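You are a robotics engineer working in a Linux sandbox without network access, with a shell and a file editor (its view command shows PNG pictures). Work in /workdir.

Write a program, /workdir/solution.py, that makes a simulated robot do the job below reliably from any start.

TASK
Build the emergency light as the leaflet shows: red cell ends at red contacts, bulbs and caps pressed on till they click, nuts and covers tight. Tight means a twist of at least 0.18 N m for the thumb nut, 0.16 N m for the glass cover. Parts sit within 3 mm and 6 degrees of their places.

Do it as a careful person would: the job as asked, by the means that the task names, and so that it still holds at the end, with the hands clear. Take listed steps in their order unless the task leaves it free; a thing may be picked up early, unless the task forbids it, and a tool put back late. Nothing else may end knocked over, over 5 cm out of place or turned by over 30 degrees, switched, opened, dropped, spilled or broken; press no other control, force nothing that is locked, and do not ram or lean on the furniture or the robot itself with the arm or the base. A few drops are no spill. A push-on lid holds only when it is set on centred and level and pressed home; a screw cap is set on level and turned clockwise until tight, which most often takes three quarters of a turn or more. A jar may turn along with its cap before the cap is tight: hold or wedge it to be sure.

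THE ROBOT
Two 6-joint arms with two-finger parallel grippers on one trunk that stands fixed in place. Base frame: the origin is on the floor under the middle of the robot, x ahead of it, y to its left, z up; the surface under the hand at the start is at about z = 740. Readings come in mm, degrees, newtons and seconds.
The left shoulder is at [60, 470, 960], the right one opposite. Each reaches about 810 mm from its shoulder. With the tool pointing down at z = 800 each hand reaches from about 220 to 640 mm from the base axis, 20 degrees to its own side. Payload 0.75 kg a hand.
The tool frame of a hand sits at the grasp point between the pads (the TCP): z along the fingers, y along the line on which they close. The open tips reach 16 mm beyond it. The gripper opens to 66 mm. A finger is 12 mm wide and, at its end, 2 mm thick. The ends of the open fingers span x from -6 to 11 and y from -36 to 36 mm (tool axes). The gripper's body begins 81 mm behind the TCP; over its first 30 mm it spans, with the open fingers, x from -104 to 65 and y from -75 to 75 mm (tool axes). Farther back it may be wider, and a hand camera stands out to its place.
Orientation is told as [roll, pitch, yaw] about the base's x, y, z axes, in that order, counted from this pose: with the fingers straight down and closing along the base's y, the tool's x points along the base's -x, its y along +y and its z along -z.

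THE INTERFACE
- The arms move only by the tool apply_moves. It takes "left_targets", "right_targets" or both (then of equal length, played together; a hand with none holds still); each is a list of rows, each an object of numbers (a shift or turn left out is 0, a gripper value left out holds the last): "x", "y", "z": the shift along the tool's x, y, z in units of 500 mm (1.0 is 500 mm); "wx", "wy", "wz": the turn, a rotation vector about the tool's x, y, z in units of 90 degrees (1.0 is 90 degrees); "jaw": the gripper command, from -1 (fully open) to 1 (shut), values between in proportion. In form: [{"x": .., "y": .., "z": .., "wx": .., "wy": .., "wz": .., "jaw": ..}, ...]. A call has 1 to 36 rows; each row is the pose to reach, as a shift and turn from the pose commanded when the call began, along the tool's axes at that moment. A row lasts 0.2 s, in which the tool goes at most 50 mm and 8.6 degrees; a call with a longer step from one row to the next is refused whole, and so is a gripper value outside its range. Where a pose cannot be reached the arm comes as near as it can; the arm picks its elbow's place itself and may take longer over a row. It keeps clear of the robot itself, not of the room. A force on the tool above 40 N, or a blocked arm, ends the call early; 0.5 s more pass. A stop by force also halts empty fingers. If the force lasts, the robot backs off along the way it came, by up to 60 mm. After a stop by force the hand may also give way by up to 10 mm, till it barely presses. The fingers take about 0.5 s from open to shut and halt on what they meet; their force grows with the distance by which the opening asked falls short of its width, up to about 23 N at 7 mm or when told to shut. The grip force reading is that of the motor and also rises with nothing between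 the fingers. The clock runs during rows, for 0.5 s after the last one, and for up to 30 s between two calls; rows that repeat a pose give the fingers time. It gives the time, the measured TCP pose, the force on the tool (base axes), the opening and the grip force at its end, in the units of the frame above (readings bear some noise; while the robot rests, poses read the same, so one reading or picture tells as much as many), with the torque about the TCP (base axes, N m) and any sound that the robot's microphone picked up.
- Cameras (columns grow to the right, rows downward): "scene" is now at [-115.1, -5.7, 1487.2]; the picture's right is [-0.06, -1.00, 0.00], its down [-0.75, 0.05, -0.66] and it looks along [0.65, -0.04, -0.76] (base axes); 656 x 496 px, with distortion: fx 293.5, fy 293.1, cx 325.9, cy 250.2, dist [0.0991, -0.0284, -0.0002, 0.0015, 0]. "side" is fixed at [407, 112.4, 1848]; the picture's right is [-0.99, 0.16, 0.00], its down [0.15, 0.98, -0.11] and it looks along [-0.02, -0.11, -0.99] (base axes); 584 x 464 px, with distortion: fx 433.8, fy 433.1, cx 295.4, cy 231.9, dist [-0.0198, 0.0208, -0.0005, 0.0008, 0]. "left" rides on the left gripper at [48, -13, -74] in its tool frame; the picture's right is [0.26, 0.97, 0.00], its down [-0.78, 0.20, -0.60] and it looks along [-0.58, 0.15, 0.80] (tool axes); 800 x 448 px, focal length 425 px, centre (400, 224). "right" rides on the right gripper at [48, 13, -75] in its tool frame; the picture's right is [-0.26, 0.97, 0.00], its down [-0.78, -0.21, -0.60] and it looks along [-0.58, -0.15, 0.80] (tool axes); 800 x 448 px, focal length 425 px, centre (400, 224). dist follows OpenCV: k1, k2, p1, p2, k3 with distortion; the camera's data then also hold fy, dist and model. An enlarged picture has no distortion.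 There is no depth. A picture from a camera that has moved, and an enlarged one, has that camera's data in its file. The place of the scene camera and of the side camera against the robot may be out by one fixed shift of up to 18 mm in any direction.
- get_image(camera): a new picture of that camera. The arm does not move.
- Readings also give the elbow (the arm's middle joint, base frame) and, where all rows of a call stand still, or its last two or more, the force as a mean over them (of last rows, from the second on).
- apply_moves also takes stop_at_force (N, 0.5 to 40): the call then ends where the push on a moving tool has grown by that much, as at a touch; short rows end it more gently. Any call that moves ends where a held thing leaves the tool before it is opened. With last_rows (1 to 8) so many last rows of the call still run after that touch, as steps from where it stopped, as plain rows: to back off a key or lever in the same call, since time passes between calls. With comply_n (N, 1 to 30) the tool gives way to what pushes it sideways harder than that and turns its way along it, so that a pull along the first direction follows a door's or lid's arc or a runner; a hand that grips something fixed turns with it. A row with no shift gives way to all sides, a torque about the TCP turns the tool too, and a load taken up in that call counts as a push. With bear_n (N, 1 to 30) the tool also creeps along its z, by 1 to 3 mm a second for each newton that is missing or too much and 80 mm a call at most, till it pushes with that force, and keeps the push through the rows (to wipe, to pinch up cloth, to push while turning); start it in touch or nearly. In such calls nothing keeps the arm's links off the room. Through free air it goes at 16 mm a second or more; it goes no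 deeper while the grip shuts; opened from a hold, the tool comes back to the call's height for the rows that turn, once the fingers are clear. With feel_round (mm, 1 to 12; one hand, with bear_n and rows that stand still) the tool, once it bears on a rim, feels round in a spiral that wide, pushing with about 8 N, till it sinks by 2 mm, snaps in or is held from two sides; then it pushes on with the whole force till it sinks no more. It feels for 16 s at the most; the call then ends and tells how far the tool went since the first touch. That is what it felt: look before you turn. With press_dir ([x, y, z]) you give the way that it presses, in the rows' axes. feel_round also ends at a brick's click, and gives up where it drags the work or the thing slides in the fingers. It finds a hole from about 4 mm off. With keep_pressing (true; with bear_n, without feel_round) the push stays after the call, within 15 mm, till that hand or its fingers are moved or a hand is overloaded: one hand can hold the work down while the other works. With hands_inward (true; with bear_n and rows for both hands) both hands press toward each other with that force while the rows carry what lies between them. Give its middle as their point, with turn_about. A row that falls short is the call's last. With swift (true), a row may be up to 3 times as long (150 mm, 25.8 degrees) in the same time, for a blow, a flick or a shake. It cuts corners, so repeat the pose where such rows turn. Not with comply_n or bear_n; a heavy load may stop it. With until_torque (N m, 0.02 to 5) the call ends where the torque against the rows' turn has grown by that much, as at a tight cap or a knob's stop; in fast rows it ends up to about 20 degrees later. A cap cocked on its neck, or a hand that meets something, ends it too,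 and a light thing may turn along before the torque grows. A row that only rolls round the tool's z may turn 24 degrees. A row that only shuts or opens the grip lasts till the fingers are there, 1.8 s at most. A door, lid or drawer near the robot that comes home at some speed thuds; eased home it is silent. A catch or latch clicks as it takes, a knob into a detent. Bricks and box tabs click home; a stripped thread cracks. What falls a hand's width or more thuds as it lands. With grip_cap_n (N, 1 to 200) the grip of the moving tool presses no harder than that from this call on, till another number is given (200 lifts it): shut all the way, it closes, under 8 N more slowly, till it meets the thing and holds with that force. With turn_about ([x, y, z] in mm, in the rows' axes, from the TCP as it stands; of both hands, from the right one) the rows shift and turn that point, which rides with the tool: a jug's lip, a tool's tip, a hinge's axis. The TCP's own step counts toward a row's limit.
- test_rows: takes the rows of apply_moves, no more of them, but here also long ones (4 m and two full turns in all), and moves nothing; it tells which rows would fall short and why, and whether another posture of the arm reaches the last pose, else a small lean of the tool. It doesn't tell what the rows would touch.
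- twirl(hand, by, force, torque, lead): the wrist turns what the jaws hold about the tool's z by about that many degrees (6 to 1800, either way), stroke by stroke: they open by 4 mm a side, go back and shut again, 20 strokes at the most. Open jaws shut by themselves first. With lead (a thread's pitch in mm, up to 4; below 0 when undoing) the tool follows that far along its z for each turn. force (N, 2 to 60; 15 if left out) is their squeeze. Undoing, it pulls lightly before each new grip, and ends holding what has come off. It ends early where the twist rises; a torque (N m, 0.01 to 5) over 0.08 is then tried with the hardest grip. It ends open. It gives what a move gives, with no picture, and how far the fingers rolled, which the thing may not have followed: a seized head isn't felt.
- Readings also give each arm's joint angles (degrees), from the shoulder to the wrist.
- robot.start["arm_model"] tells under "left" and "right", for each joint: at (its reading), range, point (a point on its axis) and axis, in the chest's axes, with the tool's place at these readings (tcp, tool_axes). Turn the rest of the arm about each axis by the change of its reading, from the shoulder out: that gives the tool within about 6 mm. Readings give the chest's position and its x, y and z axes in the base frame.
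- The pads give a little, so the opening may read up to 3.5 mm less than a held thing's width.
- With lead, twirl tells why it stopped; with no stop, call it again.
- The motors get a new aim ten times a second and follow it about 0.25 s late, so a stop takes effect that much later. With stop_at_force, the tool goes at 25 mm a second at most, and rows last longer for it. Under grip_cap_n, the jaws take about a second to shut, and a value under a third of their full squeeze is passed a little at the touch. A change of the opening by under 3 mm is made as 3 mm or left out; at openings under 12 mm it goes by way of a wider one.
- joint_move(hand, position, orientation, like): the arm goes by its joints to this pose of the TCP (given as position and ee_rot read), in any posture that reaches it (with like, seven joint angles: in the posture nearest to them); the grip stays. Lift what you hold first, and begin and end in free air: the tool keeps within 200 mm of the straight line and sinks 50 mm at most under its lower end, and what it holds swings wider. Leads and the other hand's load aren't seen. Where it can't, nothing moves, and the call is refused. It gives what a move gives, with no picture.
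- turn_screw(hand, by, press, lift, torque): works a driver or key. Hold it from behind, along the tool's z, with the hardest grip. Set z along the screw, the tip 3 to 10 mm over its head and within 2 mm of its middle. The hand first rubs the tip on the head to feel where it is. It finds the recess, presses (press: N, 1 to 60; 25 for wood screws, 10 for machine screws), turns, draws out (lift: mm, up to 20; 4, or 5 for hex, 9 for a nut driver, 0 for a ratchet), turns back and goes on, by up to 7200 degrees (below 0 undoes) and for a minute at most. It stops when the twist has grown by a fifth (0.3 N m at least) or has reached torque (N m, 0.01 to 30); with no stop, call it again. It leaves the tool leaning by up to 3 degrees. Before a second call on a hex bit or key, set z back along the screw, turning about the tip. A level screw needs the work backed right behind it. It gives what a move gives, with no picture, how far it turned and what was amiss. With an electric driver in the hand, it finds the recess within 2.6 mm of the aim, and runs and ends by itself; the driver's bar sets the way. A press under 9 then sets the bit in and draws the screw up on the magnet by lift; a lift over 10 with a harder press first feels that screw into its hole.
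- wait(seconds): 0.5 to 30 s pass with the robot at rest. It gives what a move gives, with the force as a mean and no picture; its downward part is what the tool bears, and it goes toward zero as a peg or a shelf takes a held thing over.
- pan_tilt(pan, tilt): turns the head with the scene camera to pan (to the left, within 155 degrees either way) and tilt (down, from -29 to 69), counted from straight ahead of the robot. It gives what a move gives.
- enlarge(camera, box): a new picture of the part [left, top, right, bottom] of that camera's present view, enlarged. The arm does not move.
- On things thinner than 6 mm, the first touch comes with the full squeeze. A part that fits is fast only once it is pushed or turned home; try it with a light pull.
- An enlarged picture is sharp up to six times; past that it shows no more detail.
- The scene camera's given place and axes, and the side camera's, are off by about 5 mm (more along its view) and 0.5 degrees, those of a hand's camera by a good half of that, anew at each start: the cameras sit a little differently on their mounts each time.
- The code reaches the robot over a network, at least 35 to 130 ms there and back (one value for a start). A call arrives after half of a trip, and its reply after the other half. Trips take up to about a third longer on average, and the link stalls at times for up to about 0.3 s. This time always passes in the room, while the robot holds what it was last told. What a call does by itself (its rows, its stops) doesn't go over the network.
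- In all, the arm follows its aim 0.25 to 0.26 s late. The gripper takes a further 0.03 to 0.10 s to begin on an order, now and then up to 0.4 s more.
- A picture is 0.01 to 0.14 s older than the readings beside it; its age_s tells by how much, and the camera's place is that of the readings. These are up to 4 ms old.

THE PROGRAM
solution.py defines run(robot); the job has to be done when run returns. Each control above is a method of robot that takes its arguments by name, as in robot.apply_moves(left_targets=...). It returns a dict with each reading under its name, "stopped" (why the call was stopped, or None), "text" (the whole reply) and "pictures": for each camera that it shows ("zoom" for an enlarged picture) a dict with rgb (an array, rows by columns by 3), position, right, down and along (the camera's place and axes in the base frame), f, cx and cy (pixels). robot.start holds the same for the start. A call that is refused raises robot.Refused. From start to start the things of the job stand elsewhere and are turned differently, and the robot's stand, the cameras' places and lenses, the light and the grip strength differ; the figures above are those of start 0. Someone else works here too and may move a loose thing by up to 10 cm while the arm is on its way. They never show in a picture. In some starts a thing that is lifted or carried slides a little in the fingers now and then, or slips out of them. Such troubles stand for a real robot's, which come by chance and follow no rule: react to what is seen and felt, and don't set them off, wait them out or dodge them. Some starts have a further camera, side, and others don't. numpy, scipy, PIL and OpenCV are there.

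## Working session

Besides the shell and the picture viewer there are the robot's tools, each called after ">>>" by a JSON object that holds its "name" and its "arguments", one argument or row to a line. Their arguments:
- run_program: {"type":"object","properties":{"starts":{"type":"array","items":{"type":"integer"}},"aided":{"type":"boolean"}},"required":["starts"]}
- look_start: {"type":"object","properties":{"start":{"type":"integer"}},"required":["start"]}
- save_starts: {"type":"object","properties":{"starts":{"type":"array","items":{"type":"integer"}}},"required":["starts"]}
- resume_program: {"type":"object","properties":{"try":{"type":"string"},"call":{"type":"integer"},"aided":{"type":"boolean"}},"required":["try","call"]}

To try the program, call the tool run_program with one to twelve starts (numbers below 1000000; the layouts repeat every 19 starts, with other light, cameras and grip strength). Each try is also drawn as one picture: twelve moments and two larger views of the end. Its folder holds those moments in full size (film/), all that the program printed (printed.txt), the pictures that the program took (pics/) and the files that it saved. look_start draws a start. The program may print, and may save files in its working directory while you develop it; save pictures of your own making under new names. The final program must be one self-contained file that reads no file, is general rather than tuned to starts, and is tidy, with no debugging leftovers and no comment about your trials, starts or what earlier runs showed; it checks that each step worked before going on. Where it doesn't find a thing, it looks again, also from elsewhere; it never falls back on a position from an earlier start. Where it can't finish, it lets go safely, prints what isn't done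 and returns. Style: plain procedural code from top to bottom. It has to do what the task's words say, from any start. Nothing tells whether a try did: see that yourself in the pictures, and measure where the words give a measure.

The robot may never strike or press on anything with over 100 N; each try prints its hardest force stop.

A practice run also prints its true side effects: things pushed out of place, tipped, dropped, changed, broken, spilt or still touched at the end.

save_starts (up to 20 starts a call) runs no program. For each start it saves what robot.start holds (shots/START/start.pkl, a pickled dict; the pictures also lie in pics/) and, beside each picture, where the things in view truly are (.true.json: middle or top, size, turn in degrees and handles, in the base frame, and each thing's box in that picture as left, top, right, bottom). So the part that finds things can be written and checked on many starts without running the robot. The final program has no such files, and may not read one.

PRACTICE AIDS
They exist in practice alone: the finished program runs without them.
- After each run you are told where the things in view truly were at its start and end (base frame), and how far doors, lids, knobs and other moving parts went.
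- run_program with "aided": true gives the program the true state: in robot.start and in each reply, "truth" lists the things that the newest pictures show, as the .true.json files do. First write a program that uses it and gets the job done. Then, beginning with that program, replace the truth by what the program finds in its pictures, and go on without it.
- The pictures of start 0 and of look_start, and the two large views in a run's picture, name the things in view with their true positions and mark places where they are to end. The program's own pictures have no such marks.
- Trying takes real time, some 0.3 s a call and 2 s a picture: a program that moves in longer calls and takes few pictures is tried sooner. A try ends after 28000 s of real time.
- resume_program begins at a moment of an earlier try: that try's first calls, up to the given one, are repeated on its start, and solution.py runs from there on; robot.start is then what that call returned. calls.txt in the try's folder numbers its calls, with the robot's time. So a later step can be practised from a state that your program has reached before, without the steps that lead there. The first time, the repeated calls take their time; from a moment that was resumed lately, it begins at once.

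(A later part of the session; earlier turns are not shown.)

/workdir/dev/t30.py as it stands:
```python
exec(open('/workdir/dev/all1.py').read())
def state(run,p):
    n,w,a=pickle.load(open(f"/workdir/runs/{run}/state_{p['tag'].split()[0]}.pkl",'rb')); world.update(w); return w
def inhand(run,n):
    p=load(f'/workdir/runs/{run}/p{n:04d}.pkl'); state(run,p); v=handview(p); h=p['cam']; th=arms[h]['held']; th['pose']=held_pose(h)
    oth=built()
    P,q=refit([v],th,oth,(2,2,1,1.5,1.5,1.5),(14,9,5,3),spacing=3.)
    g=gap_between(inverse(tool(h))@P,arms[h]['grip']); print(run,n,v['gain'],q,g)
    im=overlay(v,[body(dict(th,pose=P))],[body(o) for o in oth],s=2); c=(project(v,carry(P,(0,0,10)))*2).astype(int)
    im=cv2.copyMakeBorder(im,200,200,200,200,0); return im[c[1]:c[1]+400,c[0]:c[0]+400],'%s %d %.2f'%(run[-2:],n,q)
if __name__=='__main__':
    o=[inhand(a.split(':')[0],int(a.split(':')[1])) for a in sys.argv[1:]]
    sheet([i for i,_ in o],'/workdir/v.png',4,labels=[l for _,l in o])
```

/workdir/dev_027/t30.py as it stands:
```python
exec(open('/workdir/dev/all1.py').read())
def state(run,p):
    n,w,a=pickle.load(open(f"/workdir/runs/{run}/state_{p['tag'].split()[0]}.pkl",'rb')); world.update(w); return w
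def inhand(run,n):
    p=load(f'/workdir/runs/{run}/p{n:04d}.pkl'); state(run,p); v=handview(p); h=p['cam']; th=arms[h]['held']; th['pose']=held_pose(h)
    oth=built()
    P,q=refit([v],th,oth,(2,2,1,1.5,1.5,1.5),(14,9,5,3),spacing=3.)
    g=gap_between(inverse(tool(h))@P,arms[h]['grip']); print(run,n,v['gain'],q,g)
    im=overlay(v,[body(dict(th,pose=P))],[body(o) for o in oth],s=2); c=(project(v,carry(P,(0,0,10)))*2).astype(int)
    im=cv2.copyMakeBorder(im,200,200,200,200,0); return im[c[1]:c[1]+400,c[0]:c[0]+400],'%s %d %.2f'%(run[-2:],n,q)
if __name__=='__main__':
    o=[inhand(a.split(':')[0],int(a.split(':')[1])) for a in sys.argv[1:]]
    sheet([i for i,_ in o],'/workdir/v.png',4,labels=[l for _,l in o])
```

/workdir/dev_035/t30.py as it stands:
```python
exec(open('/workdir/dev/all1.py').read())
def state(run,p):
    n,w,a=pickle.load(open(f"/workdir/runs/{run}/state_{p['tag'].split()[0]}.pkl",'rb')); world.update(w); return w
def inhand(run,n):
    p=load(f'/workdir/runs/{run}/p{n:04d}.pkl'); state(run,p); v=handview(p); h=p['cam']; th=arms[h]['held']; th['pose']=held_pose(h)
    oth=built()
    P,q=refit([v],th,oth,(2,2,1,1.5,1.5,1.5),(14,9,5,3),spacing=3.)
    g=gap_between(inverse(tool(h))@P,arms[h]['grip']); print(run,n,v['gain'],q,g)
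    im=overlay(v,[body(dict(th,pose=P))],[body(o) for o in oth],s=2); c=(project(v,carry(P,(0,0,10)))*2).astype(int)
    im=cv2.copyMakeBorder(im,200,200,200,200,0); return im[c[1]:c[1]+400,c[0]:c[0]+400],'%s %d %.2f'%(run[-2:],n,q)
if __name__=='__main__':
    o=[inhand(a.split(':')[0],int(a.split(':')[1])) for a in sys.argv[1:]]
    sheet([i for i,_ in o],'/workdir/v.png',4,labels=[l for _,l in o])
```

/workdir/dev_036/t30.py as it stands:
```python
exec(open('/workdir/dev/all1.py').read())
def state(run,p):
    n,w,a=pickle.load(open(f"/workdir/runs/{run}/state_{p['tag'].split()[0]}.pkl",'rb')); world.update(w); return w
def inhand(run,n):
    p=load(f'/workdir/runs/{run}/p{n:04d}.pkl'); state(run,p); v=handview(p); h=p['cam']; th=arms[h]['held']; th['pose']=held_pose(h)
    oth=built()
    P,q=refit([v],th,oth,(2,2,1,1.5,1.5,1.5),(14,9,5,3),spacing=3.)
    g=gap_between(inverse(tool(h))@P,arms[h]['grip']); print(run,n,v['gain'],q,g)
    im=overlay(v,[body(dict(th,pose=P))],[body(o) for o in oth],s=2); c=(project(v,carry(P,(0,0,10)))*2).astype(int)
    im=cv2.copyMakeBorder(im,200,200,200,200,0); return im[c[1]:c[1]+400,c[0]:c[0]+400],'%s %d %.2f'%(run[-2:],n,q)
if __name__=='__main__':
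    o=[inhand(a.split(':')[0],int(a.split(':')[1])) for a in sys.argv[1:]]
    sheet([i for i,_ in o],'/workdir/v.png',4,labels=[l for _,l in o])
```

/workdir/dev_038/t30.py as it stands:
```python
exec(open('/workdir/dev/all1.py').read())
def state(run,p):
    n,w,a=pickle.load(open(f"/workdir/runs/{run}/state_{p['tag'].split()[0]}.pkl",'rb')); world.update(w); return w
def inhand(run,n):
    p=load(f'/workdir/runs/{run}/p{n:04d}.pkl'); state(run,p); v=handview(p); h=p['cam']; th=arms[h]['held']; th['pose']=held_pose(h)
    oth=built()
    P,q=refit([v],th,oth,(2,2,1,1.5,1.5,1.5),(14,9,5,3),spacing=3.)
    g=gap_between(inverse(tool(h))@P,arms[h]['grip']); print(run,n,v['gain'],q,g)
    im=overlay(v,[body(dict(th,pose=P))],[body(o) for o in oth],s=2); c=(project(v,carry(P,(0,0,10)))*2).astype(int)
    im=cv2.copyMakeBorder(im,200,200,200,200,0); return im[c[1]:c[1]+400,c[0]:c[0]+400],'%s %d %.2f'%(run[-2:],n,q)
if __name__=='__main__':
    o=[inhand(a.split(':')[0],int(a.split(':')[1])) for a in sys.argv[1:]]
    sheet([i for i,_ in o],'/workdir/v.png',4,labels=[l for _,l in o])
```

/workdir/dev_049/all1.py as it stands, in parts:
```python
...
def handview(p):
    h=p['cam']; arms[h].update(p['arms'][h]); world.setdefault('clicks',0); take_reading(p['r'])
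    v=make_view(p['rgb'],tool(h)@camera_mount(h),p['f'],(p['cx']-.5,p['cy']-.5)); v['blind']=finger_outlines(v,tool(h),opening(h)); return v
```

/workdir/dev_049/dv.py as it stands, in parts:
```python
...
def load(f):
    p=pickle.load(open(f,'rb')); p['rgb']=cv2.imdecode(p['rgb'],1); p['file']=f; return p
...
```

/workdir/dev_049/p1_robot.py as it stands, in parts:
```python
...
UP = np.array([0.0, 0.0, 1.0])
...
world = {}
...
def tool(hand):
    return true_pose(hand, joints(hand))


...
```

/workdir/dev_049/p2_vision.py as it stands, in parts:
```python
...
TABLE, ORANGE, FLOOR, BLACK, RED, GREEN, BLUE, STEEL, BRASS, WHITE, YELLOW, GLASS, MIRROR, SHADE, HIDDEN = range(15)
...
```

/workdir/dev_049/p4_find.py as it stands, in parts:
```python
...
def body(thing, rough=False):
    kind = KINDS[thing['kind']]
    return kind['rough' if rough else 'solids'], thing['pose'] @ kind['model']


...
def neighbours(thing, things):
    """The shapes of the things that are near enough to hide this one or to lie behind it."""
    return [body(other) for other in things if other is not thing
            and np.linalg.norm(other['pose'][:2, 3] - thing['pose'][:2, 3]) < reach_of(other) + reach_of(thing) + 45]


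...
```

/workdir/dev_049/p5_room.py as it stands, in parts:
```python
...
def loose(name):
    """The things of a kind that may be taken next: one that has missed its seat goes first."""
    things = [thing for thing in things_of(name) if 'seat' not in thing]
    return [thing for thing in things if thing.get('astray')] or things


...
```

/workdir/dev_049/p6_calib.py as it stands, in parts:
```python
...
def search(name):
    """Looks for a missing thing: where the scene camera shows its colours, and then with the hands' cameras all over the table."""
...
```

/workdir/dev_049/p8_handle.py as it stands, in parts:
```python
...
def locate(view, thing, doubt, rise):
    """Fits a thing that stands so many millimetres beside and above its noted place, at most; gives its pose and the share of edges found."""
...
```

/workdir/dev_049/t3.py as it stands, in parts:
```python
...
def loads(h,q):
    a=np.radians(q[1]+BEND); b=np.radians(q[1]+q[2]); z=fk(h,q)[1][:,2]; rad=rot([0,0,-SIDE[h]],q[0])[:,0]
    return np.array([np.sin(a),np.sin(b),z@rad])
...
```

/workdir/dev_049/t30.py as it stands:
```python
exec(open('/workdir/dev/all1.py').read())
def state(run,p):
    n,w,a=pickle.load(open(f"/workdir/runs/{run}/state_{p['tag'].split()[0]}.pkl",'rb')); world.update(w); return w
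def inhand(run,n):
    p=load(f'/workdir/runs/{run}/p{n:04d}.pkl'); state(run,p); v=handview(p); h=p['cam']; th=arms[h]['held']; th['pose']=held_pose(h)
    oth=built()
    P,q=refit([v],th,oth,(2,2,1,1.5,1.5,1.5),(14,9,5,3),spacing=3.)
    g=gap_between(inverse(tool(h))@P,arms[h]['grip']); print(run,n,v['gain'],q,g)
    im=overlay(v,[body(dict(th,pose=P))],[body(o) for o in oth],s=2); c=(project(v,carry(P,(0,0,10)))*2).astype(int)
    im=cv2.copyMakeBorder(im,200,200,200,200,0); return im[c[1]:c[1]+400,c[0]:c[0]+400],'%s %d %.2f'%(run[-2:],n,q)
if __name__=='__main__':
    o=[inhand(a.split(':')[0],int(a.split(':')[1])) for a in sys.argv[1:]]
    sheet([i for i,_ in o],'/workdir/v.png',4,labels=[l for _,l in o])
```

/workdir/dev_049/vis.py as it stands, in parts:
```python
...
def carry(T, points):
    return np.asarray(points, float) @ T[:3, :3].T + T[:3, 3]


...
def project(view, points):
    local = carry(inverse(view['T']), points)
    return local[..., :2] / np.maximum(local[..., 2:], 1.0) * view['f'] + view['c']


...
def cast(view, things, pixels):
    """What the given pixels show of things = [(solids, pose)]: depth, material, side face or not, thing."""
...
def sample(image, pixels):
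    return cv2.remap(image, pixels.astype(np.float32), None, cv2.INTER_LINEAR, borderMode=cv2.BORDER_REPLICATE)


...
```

View /workdir/v.png

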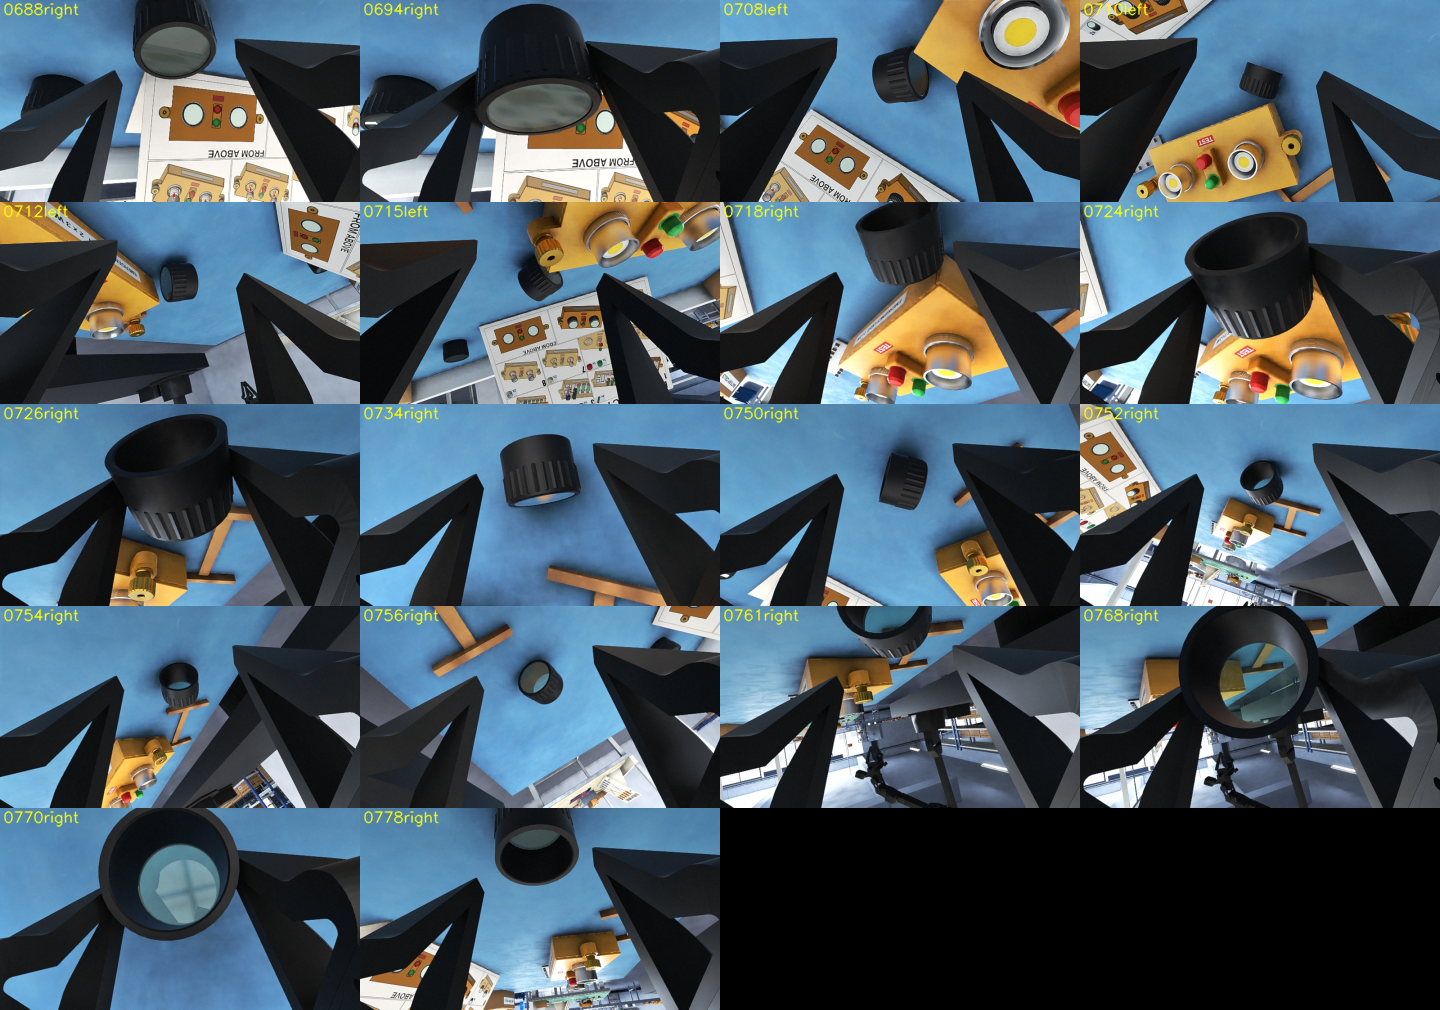

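```bash
cd /workdir; cat dev/p2*.py; cat dev/all1.py | head -30
```

```text
# ---------------------------------------------------------------- fitting shapes to pictures

# Materials, with their usual colours on a face that looks up and on one that looks sideways.
TABLE, ORANGE, FLOOR, BLACK, RED, GREEN, BLUE, STEEL, BRASS, WHITE, YELLOW, GLASS, MIRROR, SHADE, HIDDEN = range(15)
COLOURS = np.array([
    [(75, 130, 175), (60, 105, 145)], [(225, 165, 55), (150, 98, 30)], [(175, 175, 172), (120, 120, 118)],
    [(42, 42, 42), (24, 24, 26)], [(205, 48, 42), (150, 32, 28)], [(45, 155, 68), (40, 115, 65)],
    [(48, 72, 175), (22, 38, 105)], [(200, 200, 205), (120, 115, 110)], [(225, 185, 70), (105, 95, 30)],
    [(215, 215, 210), (150, 152, 152)], [(215, 195, 50), (150, 135, 35)], [(75, 88, 85), (60, 70, 68)],
    [(70, 115, 160), (70, 115, 160)], [(40, 50, 60), (40, 55, 72)], [(30, 30, 30), (30, 30, 30)]], np.float32)


def box(material, x, y, z0, z1, half_x, half_y):
    return (0, x, y, z0, z1, half_x, half_y, material)


def tube(material, x, y, z0, z1, outer, inner=0.0):
    return (1, x, y, z0, z1, outer, inner, material)


def features(rgb):
    """Brightness and two hues, such that exposure shifts only the first."""
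    c = np.log(np.asarray(rgb, np.float32) + 14)
    return np.stack([c.mean(-1) * 0.8, c[..., 0] - c[..., 1], c[..., 1] - c[..., 2]], -1)


def table_gain(rgb):
    """How bright a picture is, and how it is tinged, judged by the blue table top."""
    small = rgb[::4, ::4].reshape(-1, 3).astype(float) + 1
    red, green, blue = small.T
    table = small[(blue > 70) & (blue > 1.12 * green) & (green > 1.2 * red) & (blue < 1.75 * green) & (green < 2.6 * red)]
    if len(table) < 150:
        return np.ones(3)
    gain = np.median(table[table[:, 1] >= np.percentile(table[:, 1], 30)], 0) / COLOURS[TABLE, 0]
    return gain[1] * (gain / gain[1]) ** 0.5


def make_view(rgb, T, f, centre, gain=None):
    """A picture with its camera and the tints that the materials have in its light."""
    gain = table_gain(rgb) if gain is None else gain
    return dict(T=T, f=f, c=np.array(centre, float), rgb=rgb, tint=features(rgb), gain=gain,
                tints=features(np.minimum(COLOURS * gain, 252)), blind=[], margin=5, plain=0.0)


def project(view, points):
    local = carry(inverse(view['T']), points)
    return local[..., :2] / np.maximum(local[..., 2:], 1.0) * view['f'] + view['c']


def rays(view, pixels):
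    flat = (np.asarray(pixels, float) - view['c']) / view['f']
    return np.concatenate([flat, np.ones(flat.shape[:-1] + (1,))], -1) @ view['T'][:3, :3].T


def on_level(view, pixels, z):
    """The points at height z that the pixels show."""
    D, eye = rays(view, pixels), view['T'][:3, 3]
    return eye + D * (z - eye[2]) / np.minimum(D[..., 2:], -0.05)


def cast(view, things, pixels):
    """What the given pixels show of things = [(solids, pose)]: depth, material, side face or not, thing."""
    D0 = rays(view, pixels)
    depth = np.full(len(D0), np.inf)
    material, side, owner = np.full(len(D0), TABLE), np.zeros(len(D0), int), np.full(len(D0), -1)
    for number, (solids, T) in enumerate(things):
        eye, D = carry(inverse(T), view['T'][:3, 3]), D0 @ T[:3, :3] + 1e-12
        flat = D[:, 0] ** 2 + D[:, 1] ** 2
        for is_round, x, y, z0, z1, a, b, stuff in solids:
            ox, oy = eye[0] - x, eye[1] - y
            ta, tb = (z0 - eye[2]) / D[:, 2], (z1 - eye[2]) / D[:, 2]
            cap_in, cap_out = np.minimum(ta, tb), np.maximum(ta, tb)
            if is_round:
                mid = -(ox * D[:, 0] + oy * D[:, 1]) / flat
                miss = ox * ox + oy * oy - mid * mid * flat
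                half = np.sqrt(np.maximum(a * a - miss, 0) / flat)
                wall_in, wall_out = mid - half, mid + half
            else:
                cx, cy = -ox / D[:, 0], -oy / D[:, 1]
                hx, hy = a / np.abs(D[:, 0]), b / np.abs(D[:, 1])
                wall_in, wall_out = np.maximum(cx - hx, cy - hy), np.minimum(cx + hx, cy + hy)
            t, out = np.maximum(cap_in, wall_in), np.minimum(cap_out, wall_out)
            if is_round and b > 0:
                half = np.sqrt(np.maximum(b * b - miss, 0) / flat)
                t = np.where(np.abs(t - mid) < half, mid + half, t)
            hit = (t < out) & (t > 0) & (t < depth)
            depth[hit], material[hit], owner[hit] = t[hit], int(stuff), number
            side[hit] = t[hit] > cap_in[hit]
    for hull in view['blind']:
        edge = np.roll(hull, -1, 0) - hull
        offset = pixels[:, None, :] - hull
        inside = (edge[:, 0] * offset[..., 1] - edge[:, 1] * offset[..., 0] > -view['margin'] * np.linalg.norm(edge, axis=1)).all(1)
        material[inside] = HIDDEN
    height, width = view['tint'].shape[:2]
    material[(pixels < 2).any(1) | (pixels[:, 0] > width - 3) | (pixels[:, 1] > height - 3)] = HIDDEN
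    return depth, material, side, owner


def outline(solids, eye, step):
    """Points on the edges and round silhouettes of the solids, with their tangents."""
    points, tangents, recipe = [], [], []
    def line(a, b, k):
        a, b = np.array(a, float), np.array(b, float)
        n = int(np.linalg.norm(b - a) / step + 0.6)
        if n:
            points.append(a + np.outer((np.arange(n) + 0.5) / n, b - a))
            tangents.append(np.tile((b - a) / np.linalg.norm(b - a), (n, 1)))
            recipe.append(np.full(n, k))
    for k, (is_round, x, y, z0, z1, a, b, _) in enumerate(solids):
        levels = (z0, z1) if z1 - z0 > 0.3 else (z1,)
        if is_round:
            for radius in (a, b) if b > 0 else (a,):
                n = max(10, int(6.3 * radius / step))
                c, s = np.cos(np.arange(n) * 2 * np.pi / n), np.sin(np.arange(n) * 2 * np.pi / n)
                for z in levels:
                    points.append(np.c_[x + radius * c, y + radius * s, np.full(n, z)])
                    tangents.append(np.c_[-s, c, np.zeros(n)])
                    recipe.append(np.full(n, k))
            away = np.hypot(eye[0] - x, eye[1] - y)
            for sign in (-1, 1) if away > a else ():
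                angle = np.arctan2(eye[1] - y, eye[0] - x) + sign * np.arccos(a / away)
                px, py = x + a * np.cos(angle), y + a * np.sin(angle)
                line((px, py, z0), (px, py, z1), k)
        else:
            corners = [(x - a, y - b), (x + a, y - b), (x + a, y + b), (x - a, y + b)]
            for first, second in zip(corners, corners[1:] + corners[:1]):
                line(first + (z0,), first + (z1,), k)
                for z in levels:
                    line(first + (z,), second + (z,), k)
    return np.concatenate(points), np.concatenate(tangents), np.concatenate(recipe)


def visible_edges(view, solids, T, others, spacing=6.0):
    """The edge points of a thing that the view shows, their normals in the picture and the colours on their two sides."""
    eye = carry(inverse(T), view['T'][:3, 3])
    points, tangents, recipe = outline(solids, eye, spacing * np.linalg.norm(eye) / view['f'])
    pixels = project(view, carry(T, points))
    keep = ((pixels > 0) & (pixels < view['tint'].shape[1::-1])).all(1)
    points, tangents, pixels, recipe = points[keep], tangents[keep], pixels[keep], recipe[keep]
    along = project(view, carry(T, points + 0.1 * tangents)) - pixels
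    normals = along[:, ::-1] * (1, -1) / (np.linalg.norm(along, axis=1)[:, None] + 1e-9)
    probes = np.concatenate([pixels + d * normals for d in (-0.15, 0.15, -2.0, 2.0)])
    depth, material, side, _ = (a.reshape(4, -1) for a in cast(view, [(solids, T)] + list(others), probes))
    own = carry(inverse(view['T']), carry(T, points))[:, 2]
    slack = 1.0 + 3.5 * solids[recipe, 0] * np.abs(tangents[:, 2])
    keep = (np.abs(depth[:2] - own).min(0) < slack) & (depth[:2].min(0) > own - slack) & (material != HIDDEN).all(0)
    keep &= (material[0] != material[1]) & (material[:2] == material[2:]).all(0)
    keep &= np.linalg.norm(along, axis=1) > 0.03 * view['f'] / own
    return points[keep], normals[keep], view['tints'][material[2], side[2]][keep], view['tints'][material[3], side[3]][keep], recipe[keep]


def sample(image, pixels):
    return cv2.remap(image, pixels.astype(np.float32), None, cv2.INTER_LINEAR, borderMode=cv2.BORDER_REPLICATE)


def edge_strength(before, after, tint_a, tint_b):
    """From 0 to 1: how much the colours on two sides of a place look like the edge between two tints.

    Shadows and glints upset brightness, so a clear change of hue counts by itself too.
    """
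    best = 0
    for weight in np.float32([(1, 1, 1), (0.12, 1, 1)]):
        wanted, step = (tint_b - tint_a) * weight, (after - before) * weight
        size = np.maximum(np.linalg.norm(wanted, axis=-1), 0.25)
        rise = np.maximum((step * wanted).sum(-1), 0) / size
        best = np.maximum(best, np.tanh(rise / size * 1.6) * (rise / (np.linalg.norm(step, axis=-1) + 0.03)) ** 2)
    stray = (((before - tint_a) * (0.5, 1, 1)) ** 2 + ((after - tint_b) * (0.5, 1, 1)) ** 2).sum(-1)
    return best * np.exp(-stray * 0.9)


def find_edges(view, pixels, normals, tint_a, tint_b, reach):
    """Looks across each expected edge for the real one; gives its offset in pixels and its strength."""
    offsets = np.arange(-reach - 3, reach + 3.1, 0.5)
    along = normals[:, None, ::-1] * (1, -1)
    line = pixels[:, None] + normals[:, None] * offsets[:, None]
    strip = sum(sample(view['rgb'], line + d * along).astype(np.float32) for d in (-1.2, 0, 1.2)) / 3
    tint = features(strip)
    strength = edge_strength(tint[:, :-8], tint[:, 8:], tint_a[:, None], tint_b[:, None])
    strength = np.maximum(strength, view['plain'] * np.tanh(((tint[:, 8:] - tint[:, :-8]) ** 2).sum(-1) / 0.1))
    slope = np.linalg.norm(strip[:, 6:-2] - strip[:, 2:-6], axis=-1)
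    offsets = offsets[4:-4]
    peak = (slope[:, 1:-1] >= slope[:, :-2]) & (slope[:, 1:-1] > slope[:, 2:])
    score = peak * strength[:, 1:-1] * np.exp(-0.5 * (offsets[1:-1] / (1.3 * reach)) ** 2)
    row, best = np.arange(len(pixels)), score.argmax(1) + 1
    low, top, high = slope[row, best - 1], slope[row, best], slope[row, best + 1]
    shift = np.clip(0.5 * (high - low) / np.maximum(2 * top - low - high, 1e-6), -0.5, 0.5)
    return offsets[best] + 0.5 * shift, strength[row, best] * peak[row, best - 1]


def shift_search(view, solids, T, others, reach, stride, most=200):
    """Slides the expected edges over the picture, up to reach pixels; gives the best match and the pose for it."""
    points, normals, tint_a, tint_b, _ = visible_edges(view, solids, T, others, 4.0)
    if len(points) < 8:
        return 0.0, T
    pick = np.linspace(0, len(points) - 1, min(len(points), most)).astype(int)
    pixels, gap = project(view, carry(T, points[pick])), normals[pick] * (0.8 + 0.6 * stride)
    line = np.arange(-reach, reach + 0.1, stride)
    shifts = np.stack(np.meshgrid(line, line), -1).reshape(-1, 1, 2)
    before, after = sample(view['tint'], pixels - gap + shifts), sample(view['tint'], pixels + gap + shifts)
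    score = edge_strength(before, after, tint_a[pick], tint_b[pick]).mean(1)
    middle = carry(T, points[pick].mean(0))
    moved = on_level(view, project(view, middle) + shifts[score.argmax(), 0], middle[2])
    return float(score.max()), shifted(T, moved - middle)


def fit(views, solids, T, others=(), spread=(20, 20, 20, 5, 5, 5), reaches=(12, 6, 3), prior=None, spacing=5.0):
    """Moves a shape till its edges lie on those in the views; gives the pose, the share of edges found and how well they fix it."""
    prior, spread = T if prior is None else prior, np.array(spread, float)
    for reach in reaches:
        found = []
        for view in views:
            points, normals, tint_a, tint_b, _ = visible_edges(view, solids, T, others, spacing)
            if len(points):
                pixels = project(view, carry(T, points))
                offset, strength = find_edges(view, pixels, normals, tint_a, tint_b, reach)
                found.append((view, points, normals, (pixels * normals).sum(1) + offset, strength))
        if sum(len(f[1]) for f in found) < 12:
            return prior, 0.0, np.zeros((6, 6))
        strength = np.concatenate([f[4] for f in found])

        def misfit(pose):
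            return np.concatenate([(project(v, carry(pose, p)) * n).sum(1) - at for v, p, n, at, _ in found])
        for scale in np.geomspace(reach * 0.6, max(0.7, reach * 0.15), 5):
            miss = misfit(T)
            J = np.stack([(misfit(nudged(T, 0.01 * e)) - miss) / 0.01 for e in np.eye(6)], 1)
            weight = strength / (1 + (miss / scale) ** 2) ** 2 / (3 * scale) ** 2
            firmness = J.T * weight @ J
            T = nudged(T, -np.linalg.solve(firmness + np.diag(spread ** -2), J.T * weight @ miss + gap_between(T, prior) / spread ** 2))
    return T, float(np.sum((np.abs(misfit(T)) < 1.5) & (strength > 0.15)) / (len(strength) + 4)), firmness
import pickle,glob,json,os,time,sys
for _f in sorted(glob.glob('/workdir/dev/p[0-9]_*.py')): exec(compile(open(_f).read(),_f,'exec'))
exec(open("/workdir/dev/dv.py").read())
def note(*a): print(*a)
np.set_printoptions(precision=2,suppress=True,linewidth=200)
TR5={'left':np.r_[-0.22,0.07,-0.45,0.64,-0.25,-2.78,-3,-.2,-1.6,-2.4,1.9,1.2,0,0,0],'right':np.r_[0.67,0.27,0.14,-2.48,1.98,2.51,7.2,2.6,-1.8,-4.9,-1.6,-2.0,0,0,0]}
def truths(s):
    th={}
    for f in glob.glob(f'/workdir/shots/{s%19}/pics/*.true.json'):
        for t in json.load(open(f))['things']: th[(t['name'],)+tuple(t['centre'])]=t
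    return list(th.values())
def oldview(p,trim):
    h=p['cam']; world['reading']=p['r']; arms[h].update(trim=trim[h],mount=inverse(read_pose(h))@camera_pose(p))
    return make_view(p['rgb'],tool(h)@camera_mount(h),p['f'],(p['cx']-.5,p['cy']-.5))
_ov=oldview
def oldview(p,trim):
    v=_ov(p,trim); v['blind']=finger_outlines(v,tool(p['cam']),opening(p['cam'])); return v
def sceneviews(P): return [make_view(p['rgb'],camera_pose(p),p['f'],(p['cx']-.5,p['cy']-.5)) for p in P if p['cam']=='scene']
def handview(p):
    h=p['cam']; arms[h].update(p['arms'][h]); world.setdefault('clicks',0); take_reading(p['r'])
    v=make_view(p['rgb'],tool(h)@camera_mount(h),p['f'],(p['cx']-.5,p['cy']-.5)); v['blind']=finger_outlines(v,tool(h),opening(h)); return v
```

```bash
cd /workdir; export OMP_NUM_THREADS=1; cat > dev/t74.py <<'E'
exec(open('/workdir/dev/t30.py').read().split("if __name__")[0])
import re
def unroll(view,thing,others):
    angles,heights=np.meshgrid(np.radians(np.arange(0,360,1.5)),np.arange(2,39,1.))
    out=np.stack([np.cos(angles),np.sin(angles),0*angles],-1)
    pts=carry(thing['pose'],28.3*out+heights[...,None]*UP)
    px=project(view,pts)
    depth,mat,side,own=(a.reshape(angles.shape) for a in cast(view,[body(thing)]+others,px.reshape(-1,2)))
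    sl=view['T'][:3,3]-pts; facing=np.sum(out@thing['pose'][:3,:3].T*sl,-1)/np.linalg.norm(sl,axis=-1)
    ok=(facing>0.15)&(own==0)&(mat!=HIDDEN)
    return sample(view['tint'],px)[...,0],ok
def ribs(view,thing,others):
    im,ok=unroll(view,thing,others)
    ang=np.radians(np.arange(0,360,1.5))
    hp=(im-cv2.GaussianBlur(im,(0,0),sigmaX=4,sigmaY=0.01))*ok
    res=[]
    for rows in (slice(2,15),slice(22,35)):
        prof=hp[rows].sum(0)/max(ok[rows].sum(),1)
        res.append((ok[rows].sum(),np.abs(np.fft.rfft(prof))[[20,22,24,26,28,30,32,48]]*1000, np.abs(prof).sum()*1000))
    return res,im,ok
if __name__=='__main__':
  ims=[]
  for run in sys.argv[1:]:
    for l in open(f'/workdir/runs/{run}/notes.txt'):
        if 'hover glass' in l:
            n=int(l.split()[0]); p=load(f'/workdir/runs/{run}/p{n:04d}.pkl'); state(run,p); v=handview(p); world['things']=p['things']
            th=min(loose('glass cover') if False else [t for t in world['things'] if t['kind']=='glass cover' and 'seat' not in t],key=lambda t:np.linalg.norm(t['pose'][:2,3]-tool(p['cam'])[:2,3]))
            P,q=locate(v,th,18,10); th=dict(th,pose=P)
            r,im,ok=ribs(v,th,neighbours(th,[t for t in world['things'] if t['kind']!='glass cover']))
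            print(run,n,round(q,2),*[f'{a} {b.round()} {c:.0f} |' for a,b,c in r])
            ims.append(np.clip((im-im[ok].mean() if ok.any() else im)*300+128,0,255)*ok)
  cv2.imwrite('/workdir/v.png',cv2.resize(np.concatenate(ims,0),None,fx=3,fy=2))
E
python dev/t74.py 049_start67 049_start65 049_start70
```

```text
049_start67 688 0.83 283 [4. 2. 6. 4. 4. 4. 1. 1.] 13 | 1056 [ 7. 46.  8. 61. 13. 35.  9.  5.] 96 |
049_start67 718 0.79 1192 [2. 2. 1. 1. 1. 1. 1. 0.] 13 | 1183 [ 6. 13.  4. 55. 55. 28. 16.  1.] 103 |
049_start67 734 0.79 1209 [1. 2. 1. 1. 1. 2. 1. 1.] 19 | 1217 [12. 13. 59. 52. 22. 16. 16.  8.] 107 |
049_start67 761 0.76 862 [33. 23. 27. 64. 64. 38. 10.  8.] 121 | 881 [2. 3. 1. 2. 1. 1. 1. 0.] 11 |
049_start67 778 0.75 175 [76. 78. 73. 99. 61. 85. 57. 44.] 136 | 1003 [0. 2. 0. 1. 0. 1. 1. 2.] 10 |
049_start67 797 0.78 399 [ 6. 13. 20. 23. 23. 21. 19.  5.] 42 | 515 [3. 2. 2. 4. 4. 2. 1. 1.] 9 |
049_start65 618 0.86 0 [0. 0. 0. 0. 0. 0. 0. 0.] 0 | 157 [ 4.  3.  9. 14. 19. 21. 22.  2.] 40 |
049_start65 681 0.98 0 [0. 0. 0. 0. 0. 0. 0. 0.] 0 | 0 [0. 0. 0. 0. 0. 0. 0. 0.] 0 |
049_start65 701 0.9 505 [ 9. 17. 24. 26. 22. 15.  8.  2.] 36 | 598 [ 9.  8. 27. 32. 21.  7. 11.  8.] 52 |
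049_start70 706 0.86 413 [1. 7. 4. 8. 5. 5. 3. 0.] 14 | 1048 [20. 34. 13. 55. 23. 29.  9. 16.] 98 |
049_start70 727 0.87 494 [ 2.  6. 10. 12. 11.  8.  4.  0.] 17 | 589 [ 5. 15. 24. 23. 15. 15. 16.  5.] 44 |
049_start70 784 0.92 900 [1. 0. 1. 3. 3. 1. 1. 1.] 9 | 1078 [16. 29. 11. 50. 17. 30.  4.  5.] 85 |
049_start70 806 0.89 401 [ 5. 11. 15. 17. 16. 13.  8.  1.] 23 | 518 [ 4. 14. 23. 24. 16.  8. 14.  6.] 42 |
049_start70 865 0.9 526 [2. 5. 7. 7. 5. 2. 1. 2.] 12 | 614 [ 6. 15. 36. 37. 17. 14. 24.  6.] 63 |
049_start70 881 0.91 463 [ 7. 15. 21. 23. 20. 13.  5.  4.] 33 | 562 [11.  4. 20. 27. 20. 10.  8. 11.] 44 |[ WARN:0@2.927] global loadsave.cpp:1063 imwrite_ Unsupported depth image for selected encoder is fallbacked to CV_8U.
```

View /workdir/v.png

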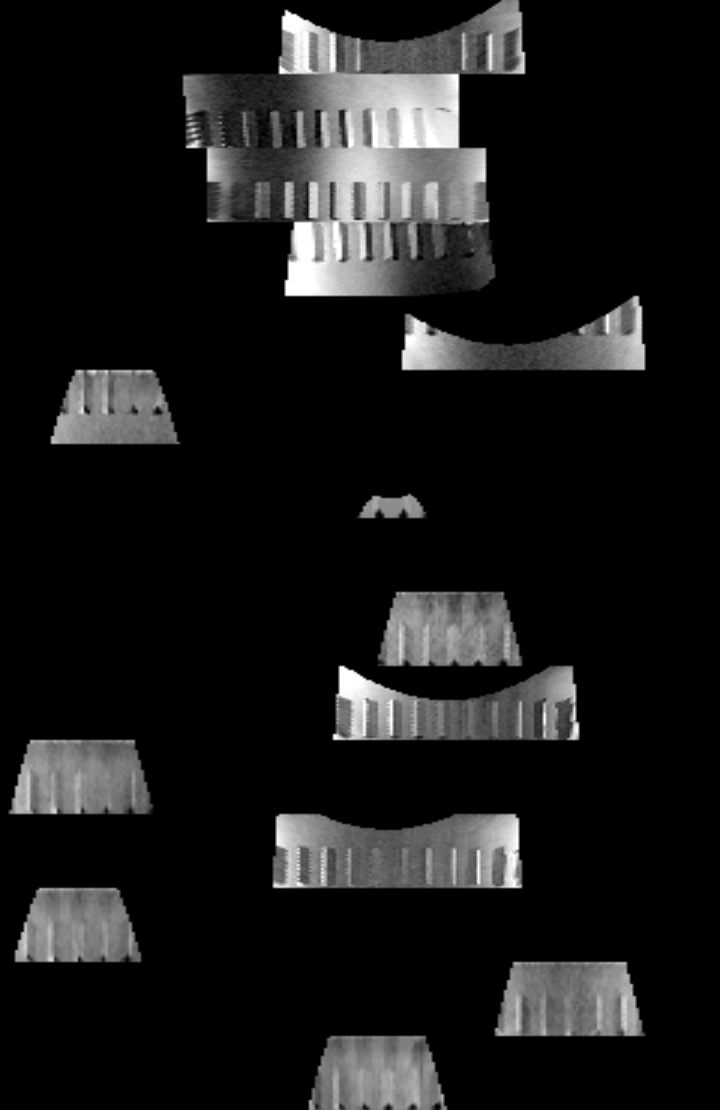

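```bash
cd /workdir; export OMP_NUM_THREADS=1; cat dev/t55.py; python - <<'E'
import glob,re,collections
cnt=collections.Counter(); lifts=collections.Counter()
for f in sorted(glob.glob('/workdir/runs/0[23]*/notes.txt')+glob.glob('/workdir/runs/049*/notes.txt')):
    last=None
    for l in open(f):
        if '=====' in l:
            last=re.search(r'===== (.*?) (left|right) (\w*)',l); 
            if last and last.group(3)!='shift': lifts[last.group(1)]+=1
        if 'TROUBLE' in l and last and ('slipped' in l or 'turned in' in l or 'proper hold' in l):
            cnt[(last.group(1),l.split('TROUBLE')[1].split()[-3] if 'slipped' not in l else 'slipped')]+=1
print(lifts); 
for k,v in sorted(cnt.items()): print(k,v)
E
for r in 58:641 61:749 62:71 62:127 63:126 68:290 70:813; do s=${r%:*}; n=${r#*:}; echo "-- $s"; awk -v a=$((n-8)) -v b=$((n+32)) '$1>=a && $1<=b' runs/049_start$s/notes.txt | grep "closed\|in hand\|TROUBLE\|examined\|=====\|search" | cut -c1-130 | head -7; done
```

```text
import re,glob,numpy as np,sys,json
for run in sorted(sum((glob.glob(f'/workdir/runs/{r}_start*') for r in sys.argv[1:]),[])):
    kind=None; tc=0
    try: L=open(run+'/notes.txt').readlines()
    except: continue
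    log=None
    for l in L:
        if ' ===== ' in l: kind=l.split('===== ')[1].split('[')[0]
        if ' closed ' in l: tc=int(l.split()[1][1:]); cl=l.split(' closed ')[1].strip(); nc=int(l.split()[0])
        if 'TROUBLE' in l and ('slipped' in l or 'proper hold' in l):
            n=int(l.split()[0]); log=log or {d['n']:d for d in map(json.loads,open(run+'/log.jsonl'))}
            r=log[n]['r']; h='left' if 'left' in l else 'right'
            print(run[-11:],n,kind,'+%d calls %ds'%(n-nc,int(l.split()[1][1:])-tc),cl.split('[')[0],cl.split(']')[1],'|',l.split('TROUBLE')[1][:22].strip(),r.get(h+'_position'),r.get(h+'_finger_gap'),r.get('heard'))
Counter({'cell': 283, 'glass cover': 215, 'thumb nut': 168, 'reflector': 150, 'bulb': 142, 'charger module': 82, 'surge module': 80, 'green cap': 79, 'mains terminal': 77, 'red cap': 69, 'front plate': 61})
('cell', 'of') 9
('cell', 'slipped') 7
('front plate', 'slipped') 2
('glass cover', 'slipped') 14
('glass cover', 'the') 6
('thumb nut', 'in') 15
('thumb nut', 'slipped') 2
('thumb nut', 'the') 9
-- 58
633 t1059 ===== glass cover left  0.03 0.00 [260.7 -39.7] [434.4 130.4] [42.2 39.9 77.4 -0.5 62.7 3.8]
640 t1076 closed 55.20 57.00 [-1.4 0.2 0.2 0.0 -0.1 -0.1] 33.20
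641 t1078 TROUBLE something has slipped out of the left hand
651 t1090 ===== glass cover left  1.70 0.00 [258.7 -37.3] [434.4 130.4] [42.2 39.9 77.4 -0.5 62.7 3.8]
657 t1103 closed 55.60 57.00 [-0.9 1.1 -0.9 0.2 0.0 -0.1] 32.40
659 t1104 in hand 0.97 [-0.1 -0.3 -0.1 0.5 -1.3 0.0] 55.60 4 0.00 0
662 t1108 in hand 0.96 [-0.9 -0.0 0.8 -0.1 2.0 0.0] 55.20 4 0.52 1
-- 61
746 t1204 closed 55.30 57.00 [-0.0 -0.3 1.3 -0.1 -0.0 -0.0] 32.50
748 t1205 in hand 0.83 [-0.1 -0.1 0.3 -0.1 -0.6 -0.0] 55.30 4 0.00 0
749 t1208 TROUBLE something has slipped out of the left hand
765 t1239 examined glass cover [292.2 -75.3 760.0] 0.72 [292.5 -75.7 781.2] 178.97
765 t1239 ===== glass cover right relay 12.73 136.00 [292.5 -75.7] [410.0 -147.3] [28.0 45.1 90.5 51.9 60.6 -125.2]
771 t1278 closed 56.30 57.00 [-0.2 1.2 2.0 0.2 -0.0 0.0] 32.80
773 t1280 in hand 0.92 [-0.7 0.6 0.3 0.4 -0.3 0.4] 56.30 4 0.00 0
-- 62
67 t162 closed 16.80 18 [-0.9 0.9 -1.2 0.2 0.2 0.0] 23.20
69 t163 in hand 0.98 [0.3 -0.1 -0.9 -0.0 0.0 0.4] 16.80 4 0.00 0
71 t167 TROUBLE something has slipped out of the left hand
86 t202 examined cell [431.5 112.0 770.0] 0.58 [422.3 109.5 761.6] 18.81
86 t202 ===== cell left relay 3.02 8.00 [422.3 109.5] [400.0 440.0] [4.1 27.8 115.4 0.3 45.2 6.5]
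91 t240 closed 16.80 18 [-0.0 -0.6 1.0 -0.0 0.2 -0.2] 22.90
93 t241 in hand 0.95 [0.8 -0.0 -1.2 -0.0 1.8 0.0] 16.80 4 0.00 0
-- 62
120 t279 ===== cell left  2.45 0.00 [533.0 227.9] [406.3 110.3] [45.4 43.6 79.9 -0.6 57.0 43.1]
126 t291 closed 16.80 18 [0.2 -1.7 0.7 -0.2 -0.2 -0.0] 22.50
127 t293 TROUBLE something has slipped out of the left hand
134 t301 ===== cell left  2.36 0.00 [391.6 437.7] [406.3 110.3] [45.4 43.6 79.9 -0.6 57.0 43.1]
136 t315 ===== cell left  2.82 0.00 [467.4 245.2] [406.3 110.3] [45.4 43.6 79.9 -0.6 57.0 43.1]
142 t326 closed 16.80 18 [-1.0 0.3 -0.9 0.1 -0.0 0.1] 23.10
144 t328 in hand 0.98 [0.7 -0.1 -1.0 -0.0 0.3 -0.1] 16.80 4 0.00 0
-- 63
123 t232 closed 16.70 18 [-0.5 1.2 -1.0 0.1 0.3 -0.2] 32.80
125 t233 in hand 0.97 [0.1 0.7 -0.5 -0.0 0.6 -0.1] 16.70 4 0.00 0
126 t235 TROUBLE something has slipped out of the left hand
136 t245 ===== cell left  4.09 16.00 [624.0 275.8] [483.6 199.7] [34.3 37.2 94.1 -10.6 37.3 40.9]
141 t263 closed 16.30 18 [-0.1 0.8 0.6 0.0 0.1 -0.1] 32.40
143 t265 in hand 0.98 [0.7 0.7 -1.9 0.0 0.7 0.0] 16.30 4 0.00 0
146 t269 in hand 0.97 [0.6 -0.0 1.2 -0.0 -0.2 -0.1] 16.70 1 0.79 6
-- 68
289 t565 closed 23.70 24 [0.0 0.8 0.0 0.2 0.1 0.2] 32.90
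290 t567 TROUBLE something has slipped out of the right hand
300 t577 ===== front plate right  8.68 24.00 [286.9 -37.2] [431.9 0.7] [59.2 53.1 57.8 -26.7 59.8 70.2]
308 t610 closed 23.70 24 [-0.8 -1.0 -0.4 -0.1 0.0 -0.1] 33.50
310 t611 in hand 0.76 [-0.3 0.3 -0.2 -0.1 -0.0 -0.3] 23.70 24 0.00 0
-- 70
809 t1360 closed 55.20 57.00 [0.1 -1.3 0.1 -0.1 0.0 0.3] 32.10
811 t1361 in hand 0.93 [0.0 -0.0 -0.4 0.5 -0.6 0.0] 55.20 4 0.00 0
813 t1366 TROUBLE something has slipped out of the left hand
828 t1399 examined glass cover [461.2 27.2 770.0] 0.06 [380.6 38.9 825.5] 67.88
836 t1446 examined glass cover [329.0 95.2 770.0] 0.10 [371.7 45.9 835.2] 120.10
845 t1498 examined glass cover [469.8 276.4 770.0] 0.07 [513.8 288.0 743.5] 62.15
```

```bash
cd /workdir; export OMP_NUM_THREADS=1; awk '$1>=806 && $1<=870' runs/049_start70/notes.txt | cut -c1-170; echo; awk '$1>=725 && $1<=760' runs/049_start59/notes.txt | cut -c1-170; echo; grep -B3 -A4 STOP runs/049_start64/notes.txt | cut -c1-170; python - <<'E'
import json
for l in open('/workdir/runs/049_start64/log.jsonl'):
    d=json.loads(l)
    if d.get('r',{}).get('stopped') and 'torque' not in d['r']['stopped'] and 'twist' not in d['r']['stopped']: print(d['n'],d['tag'],d['r']['stopped'][:100])
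E
```

```text
806 t1356 hover glass cover 0.89 [1.5 2.4 -0.2 -0.0 0.0 -0.0]
809 t1360 closed 55.20 57.00 [0.1 -1.3 0.1 -0.1 0.0 0.3] 32.10
811 t1361 in hand 0.93 [0.0 -0.0 -0.4 0.5 -0.6 0.0] 55.20 4 0.00 0
811 t1361 route 2 16.00
813 t1366 TROUBLE something has slipped out of the left hand
820 t1376 survey work 0.58
820 t1376 refound 0.58 [0.2 -0.0 0.2 0.1 0.1 -0.1]
820 t1376 survey ()
828 t1399 examined glass cover [461.2 27.2 770.0] 0.06 [380.6 38.9 825.5] 67.88
836 t1446 examined glass cover [329.0 95.2 770.0] 0.10 [371.7 45.9 835.2] 120.10
845 t1498 examined glass cover [469.8 276.4 770.0] 0.07 [513.8 288.0 743.5] 62.15
849 t1533 search [460.0 190.0 740.0] 18
853 t1547 search [460.0 0.0 740.0] 18
862 t1570 examined glass cover [423.2 -25.0 770.0] 0.64 [396.4 26.7 792.2] 0.00
862 t1570 ===== glass cover left relay 7.59 0.00 [396.4 26.7] [300.0 260.0] [41.3 20.4 127.1 0.6 29.9 -6.9]
865 t1606 hover glass cover 0.89 [-0.1 -0.6 0.6 0.0 0.1 0.0]
868 t1610 closed 55.90 57.00 [0.7 0.8 -0.2 -0.3 -0.3 0.3] 32.10
870 t1611 in hand 0.87 [-0.8 0.1 0.6 0.2 -3.2 0.0] 55.90 4 0.00 0
870 t1611 route 3 24

727 t1167 ===== glass cover left  5.80 0.00 [261.1 -89.9] [402.4 146.4] [44.0 33.8 89.0 -0.0 56.2 5.8]
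728 t1172 route 3 23.00
732 t1181 hover glass cover 0.96 [-0.3 0.8 0.3 -0.0 0.0 -0.0]
737 t1186 TROUBLE the fingers do not get round the glass cover
738 t1187 route 3 24
744 t1196 survey work 0.85
744 t1196 survey ((glaver [259.0 -88.0] 0.93))
744 t1196 ===== glass cover left  4.69 0.00 [259.0 -88.2] [402.4 146.4] [44.0 33.8 89.0 -0.0 56.2 5.8]
744 t1196 route 3 23.00
748 t1206 hover glass cover 0.90 [1.7 -1.1 0.2 -0.0 0.0 -0.0]
751 t1210 closed 55.40 57.00 [0.1 0.6 -1.6 0.3 0.2 -0.3] 26.70
753 t1211 in hand 0.97 [-0.1 -0.0 0.2 0.2 -1.1 -0.0] 55.40 4 0.00 0
753 t1211 route 3 15.11
757 t1216 work 0.70 [-0.3 -0.7 0.5 0.1 -0.1 0.3]
760 t1218 work 0.94 [0.1 0.1 -0.4 0.3 0.1 -0.0]

570 t866 CHECKPOINT green
570 t866 ===== green cap right relay 7.71 8.00 [237.8 -314.5] [300.0 -20.0] [61.9 52.5 64.9 0.7 68.6 0.6]
573 t879 hover green cap 0.88 [1.7 -0.5 0.3 -0.0 0.0 -0.0]
575 t882 STOP [41.6 17.3 138.9 0.2 30.0 -3.8] [41.4 18.6 138.9 -0.6 28.6 -3.9] [-1.0 -0.6 7.9]
577 t884 ground 0.57 [-7.2 -2.2 31.5]
580 t888 closed 14.60 15.60 [1.1 0.2 0.5 0.0 -0.2 0.1] 33.30
582 t890 in hand 0.89 [0.5 -0.0 -0.6 -0.0 0.3 -0.0] 14.60 4 0.00 0
586 t895 down [0.3 -1.1 -0.3 -0.3 0.1 -0.2]
575 green cap stopped in row 7 (right hand): the force on the tool passed its limit at 40 N (the readings are from
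```

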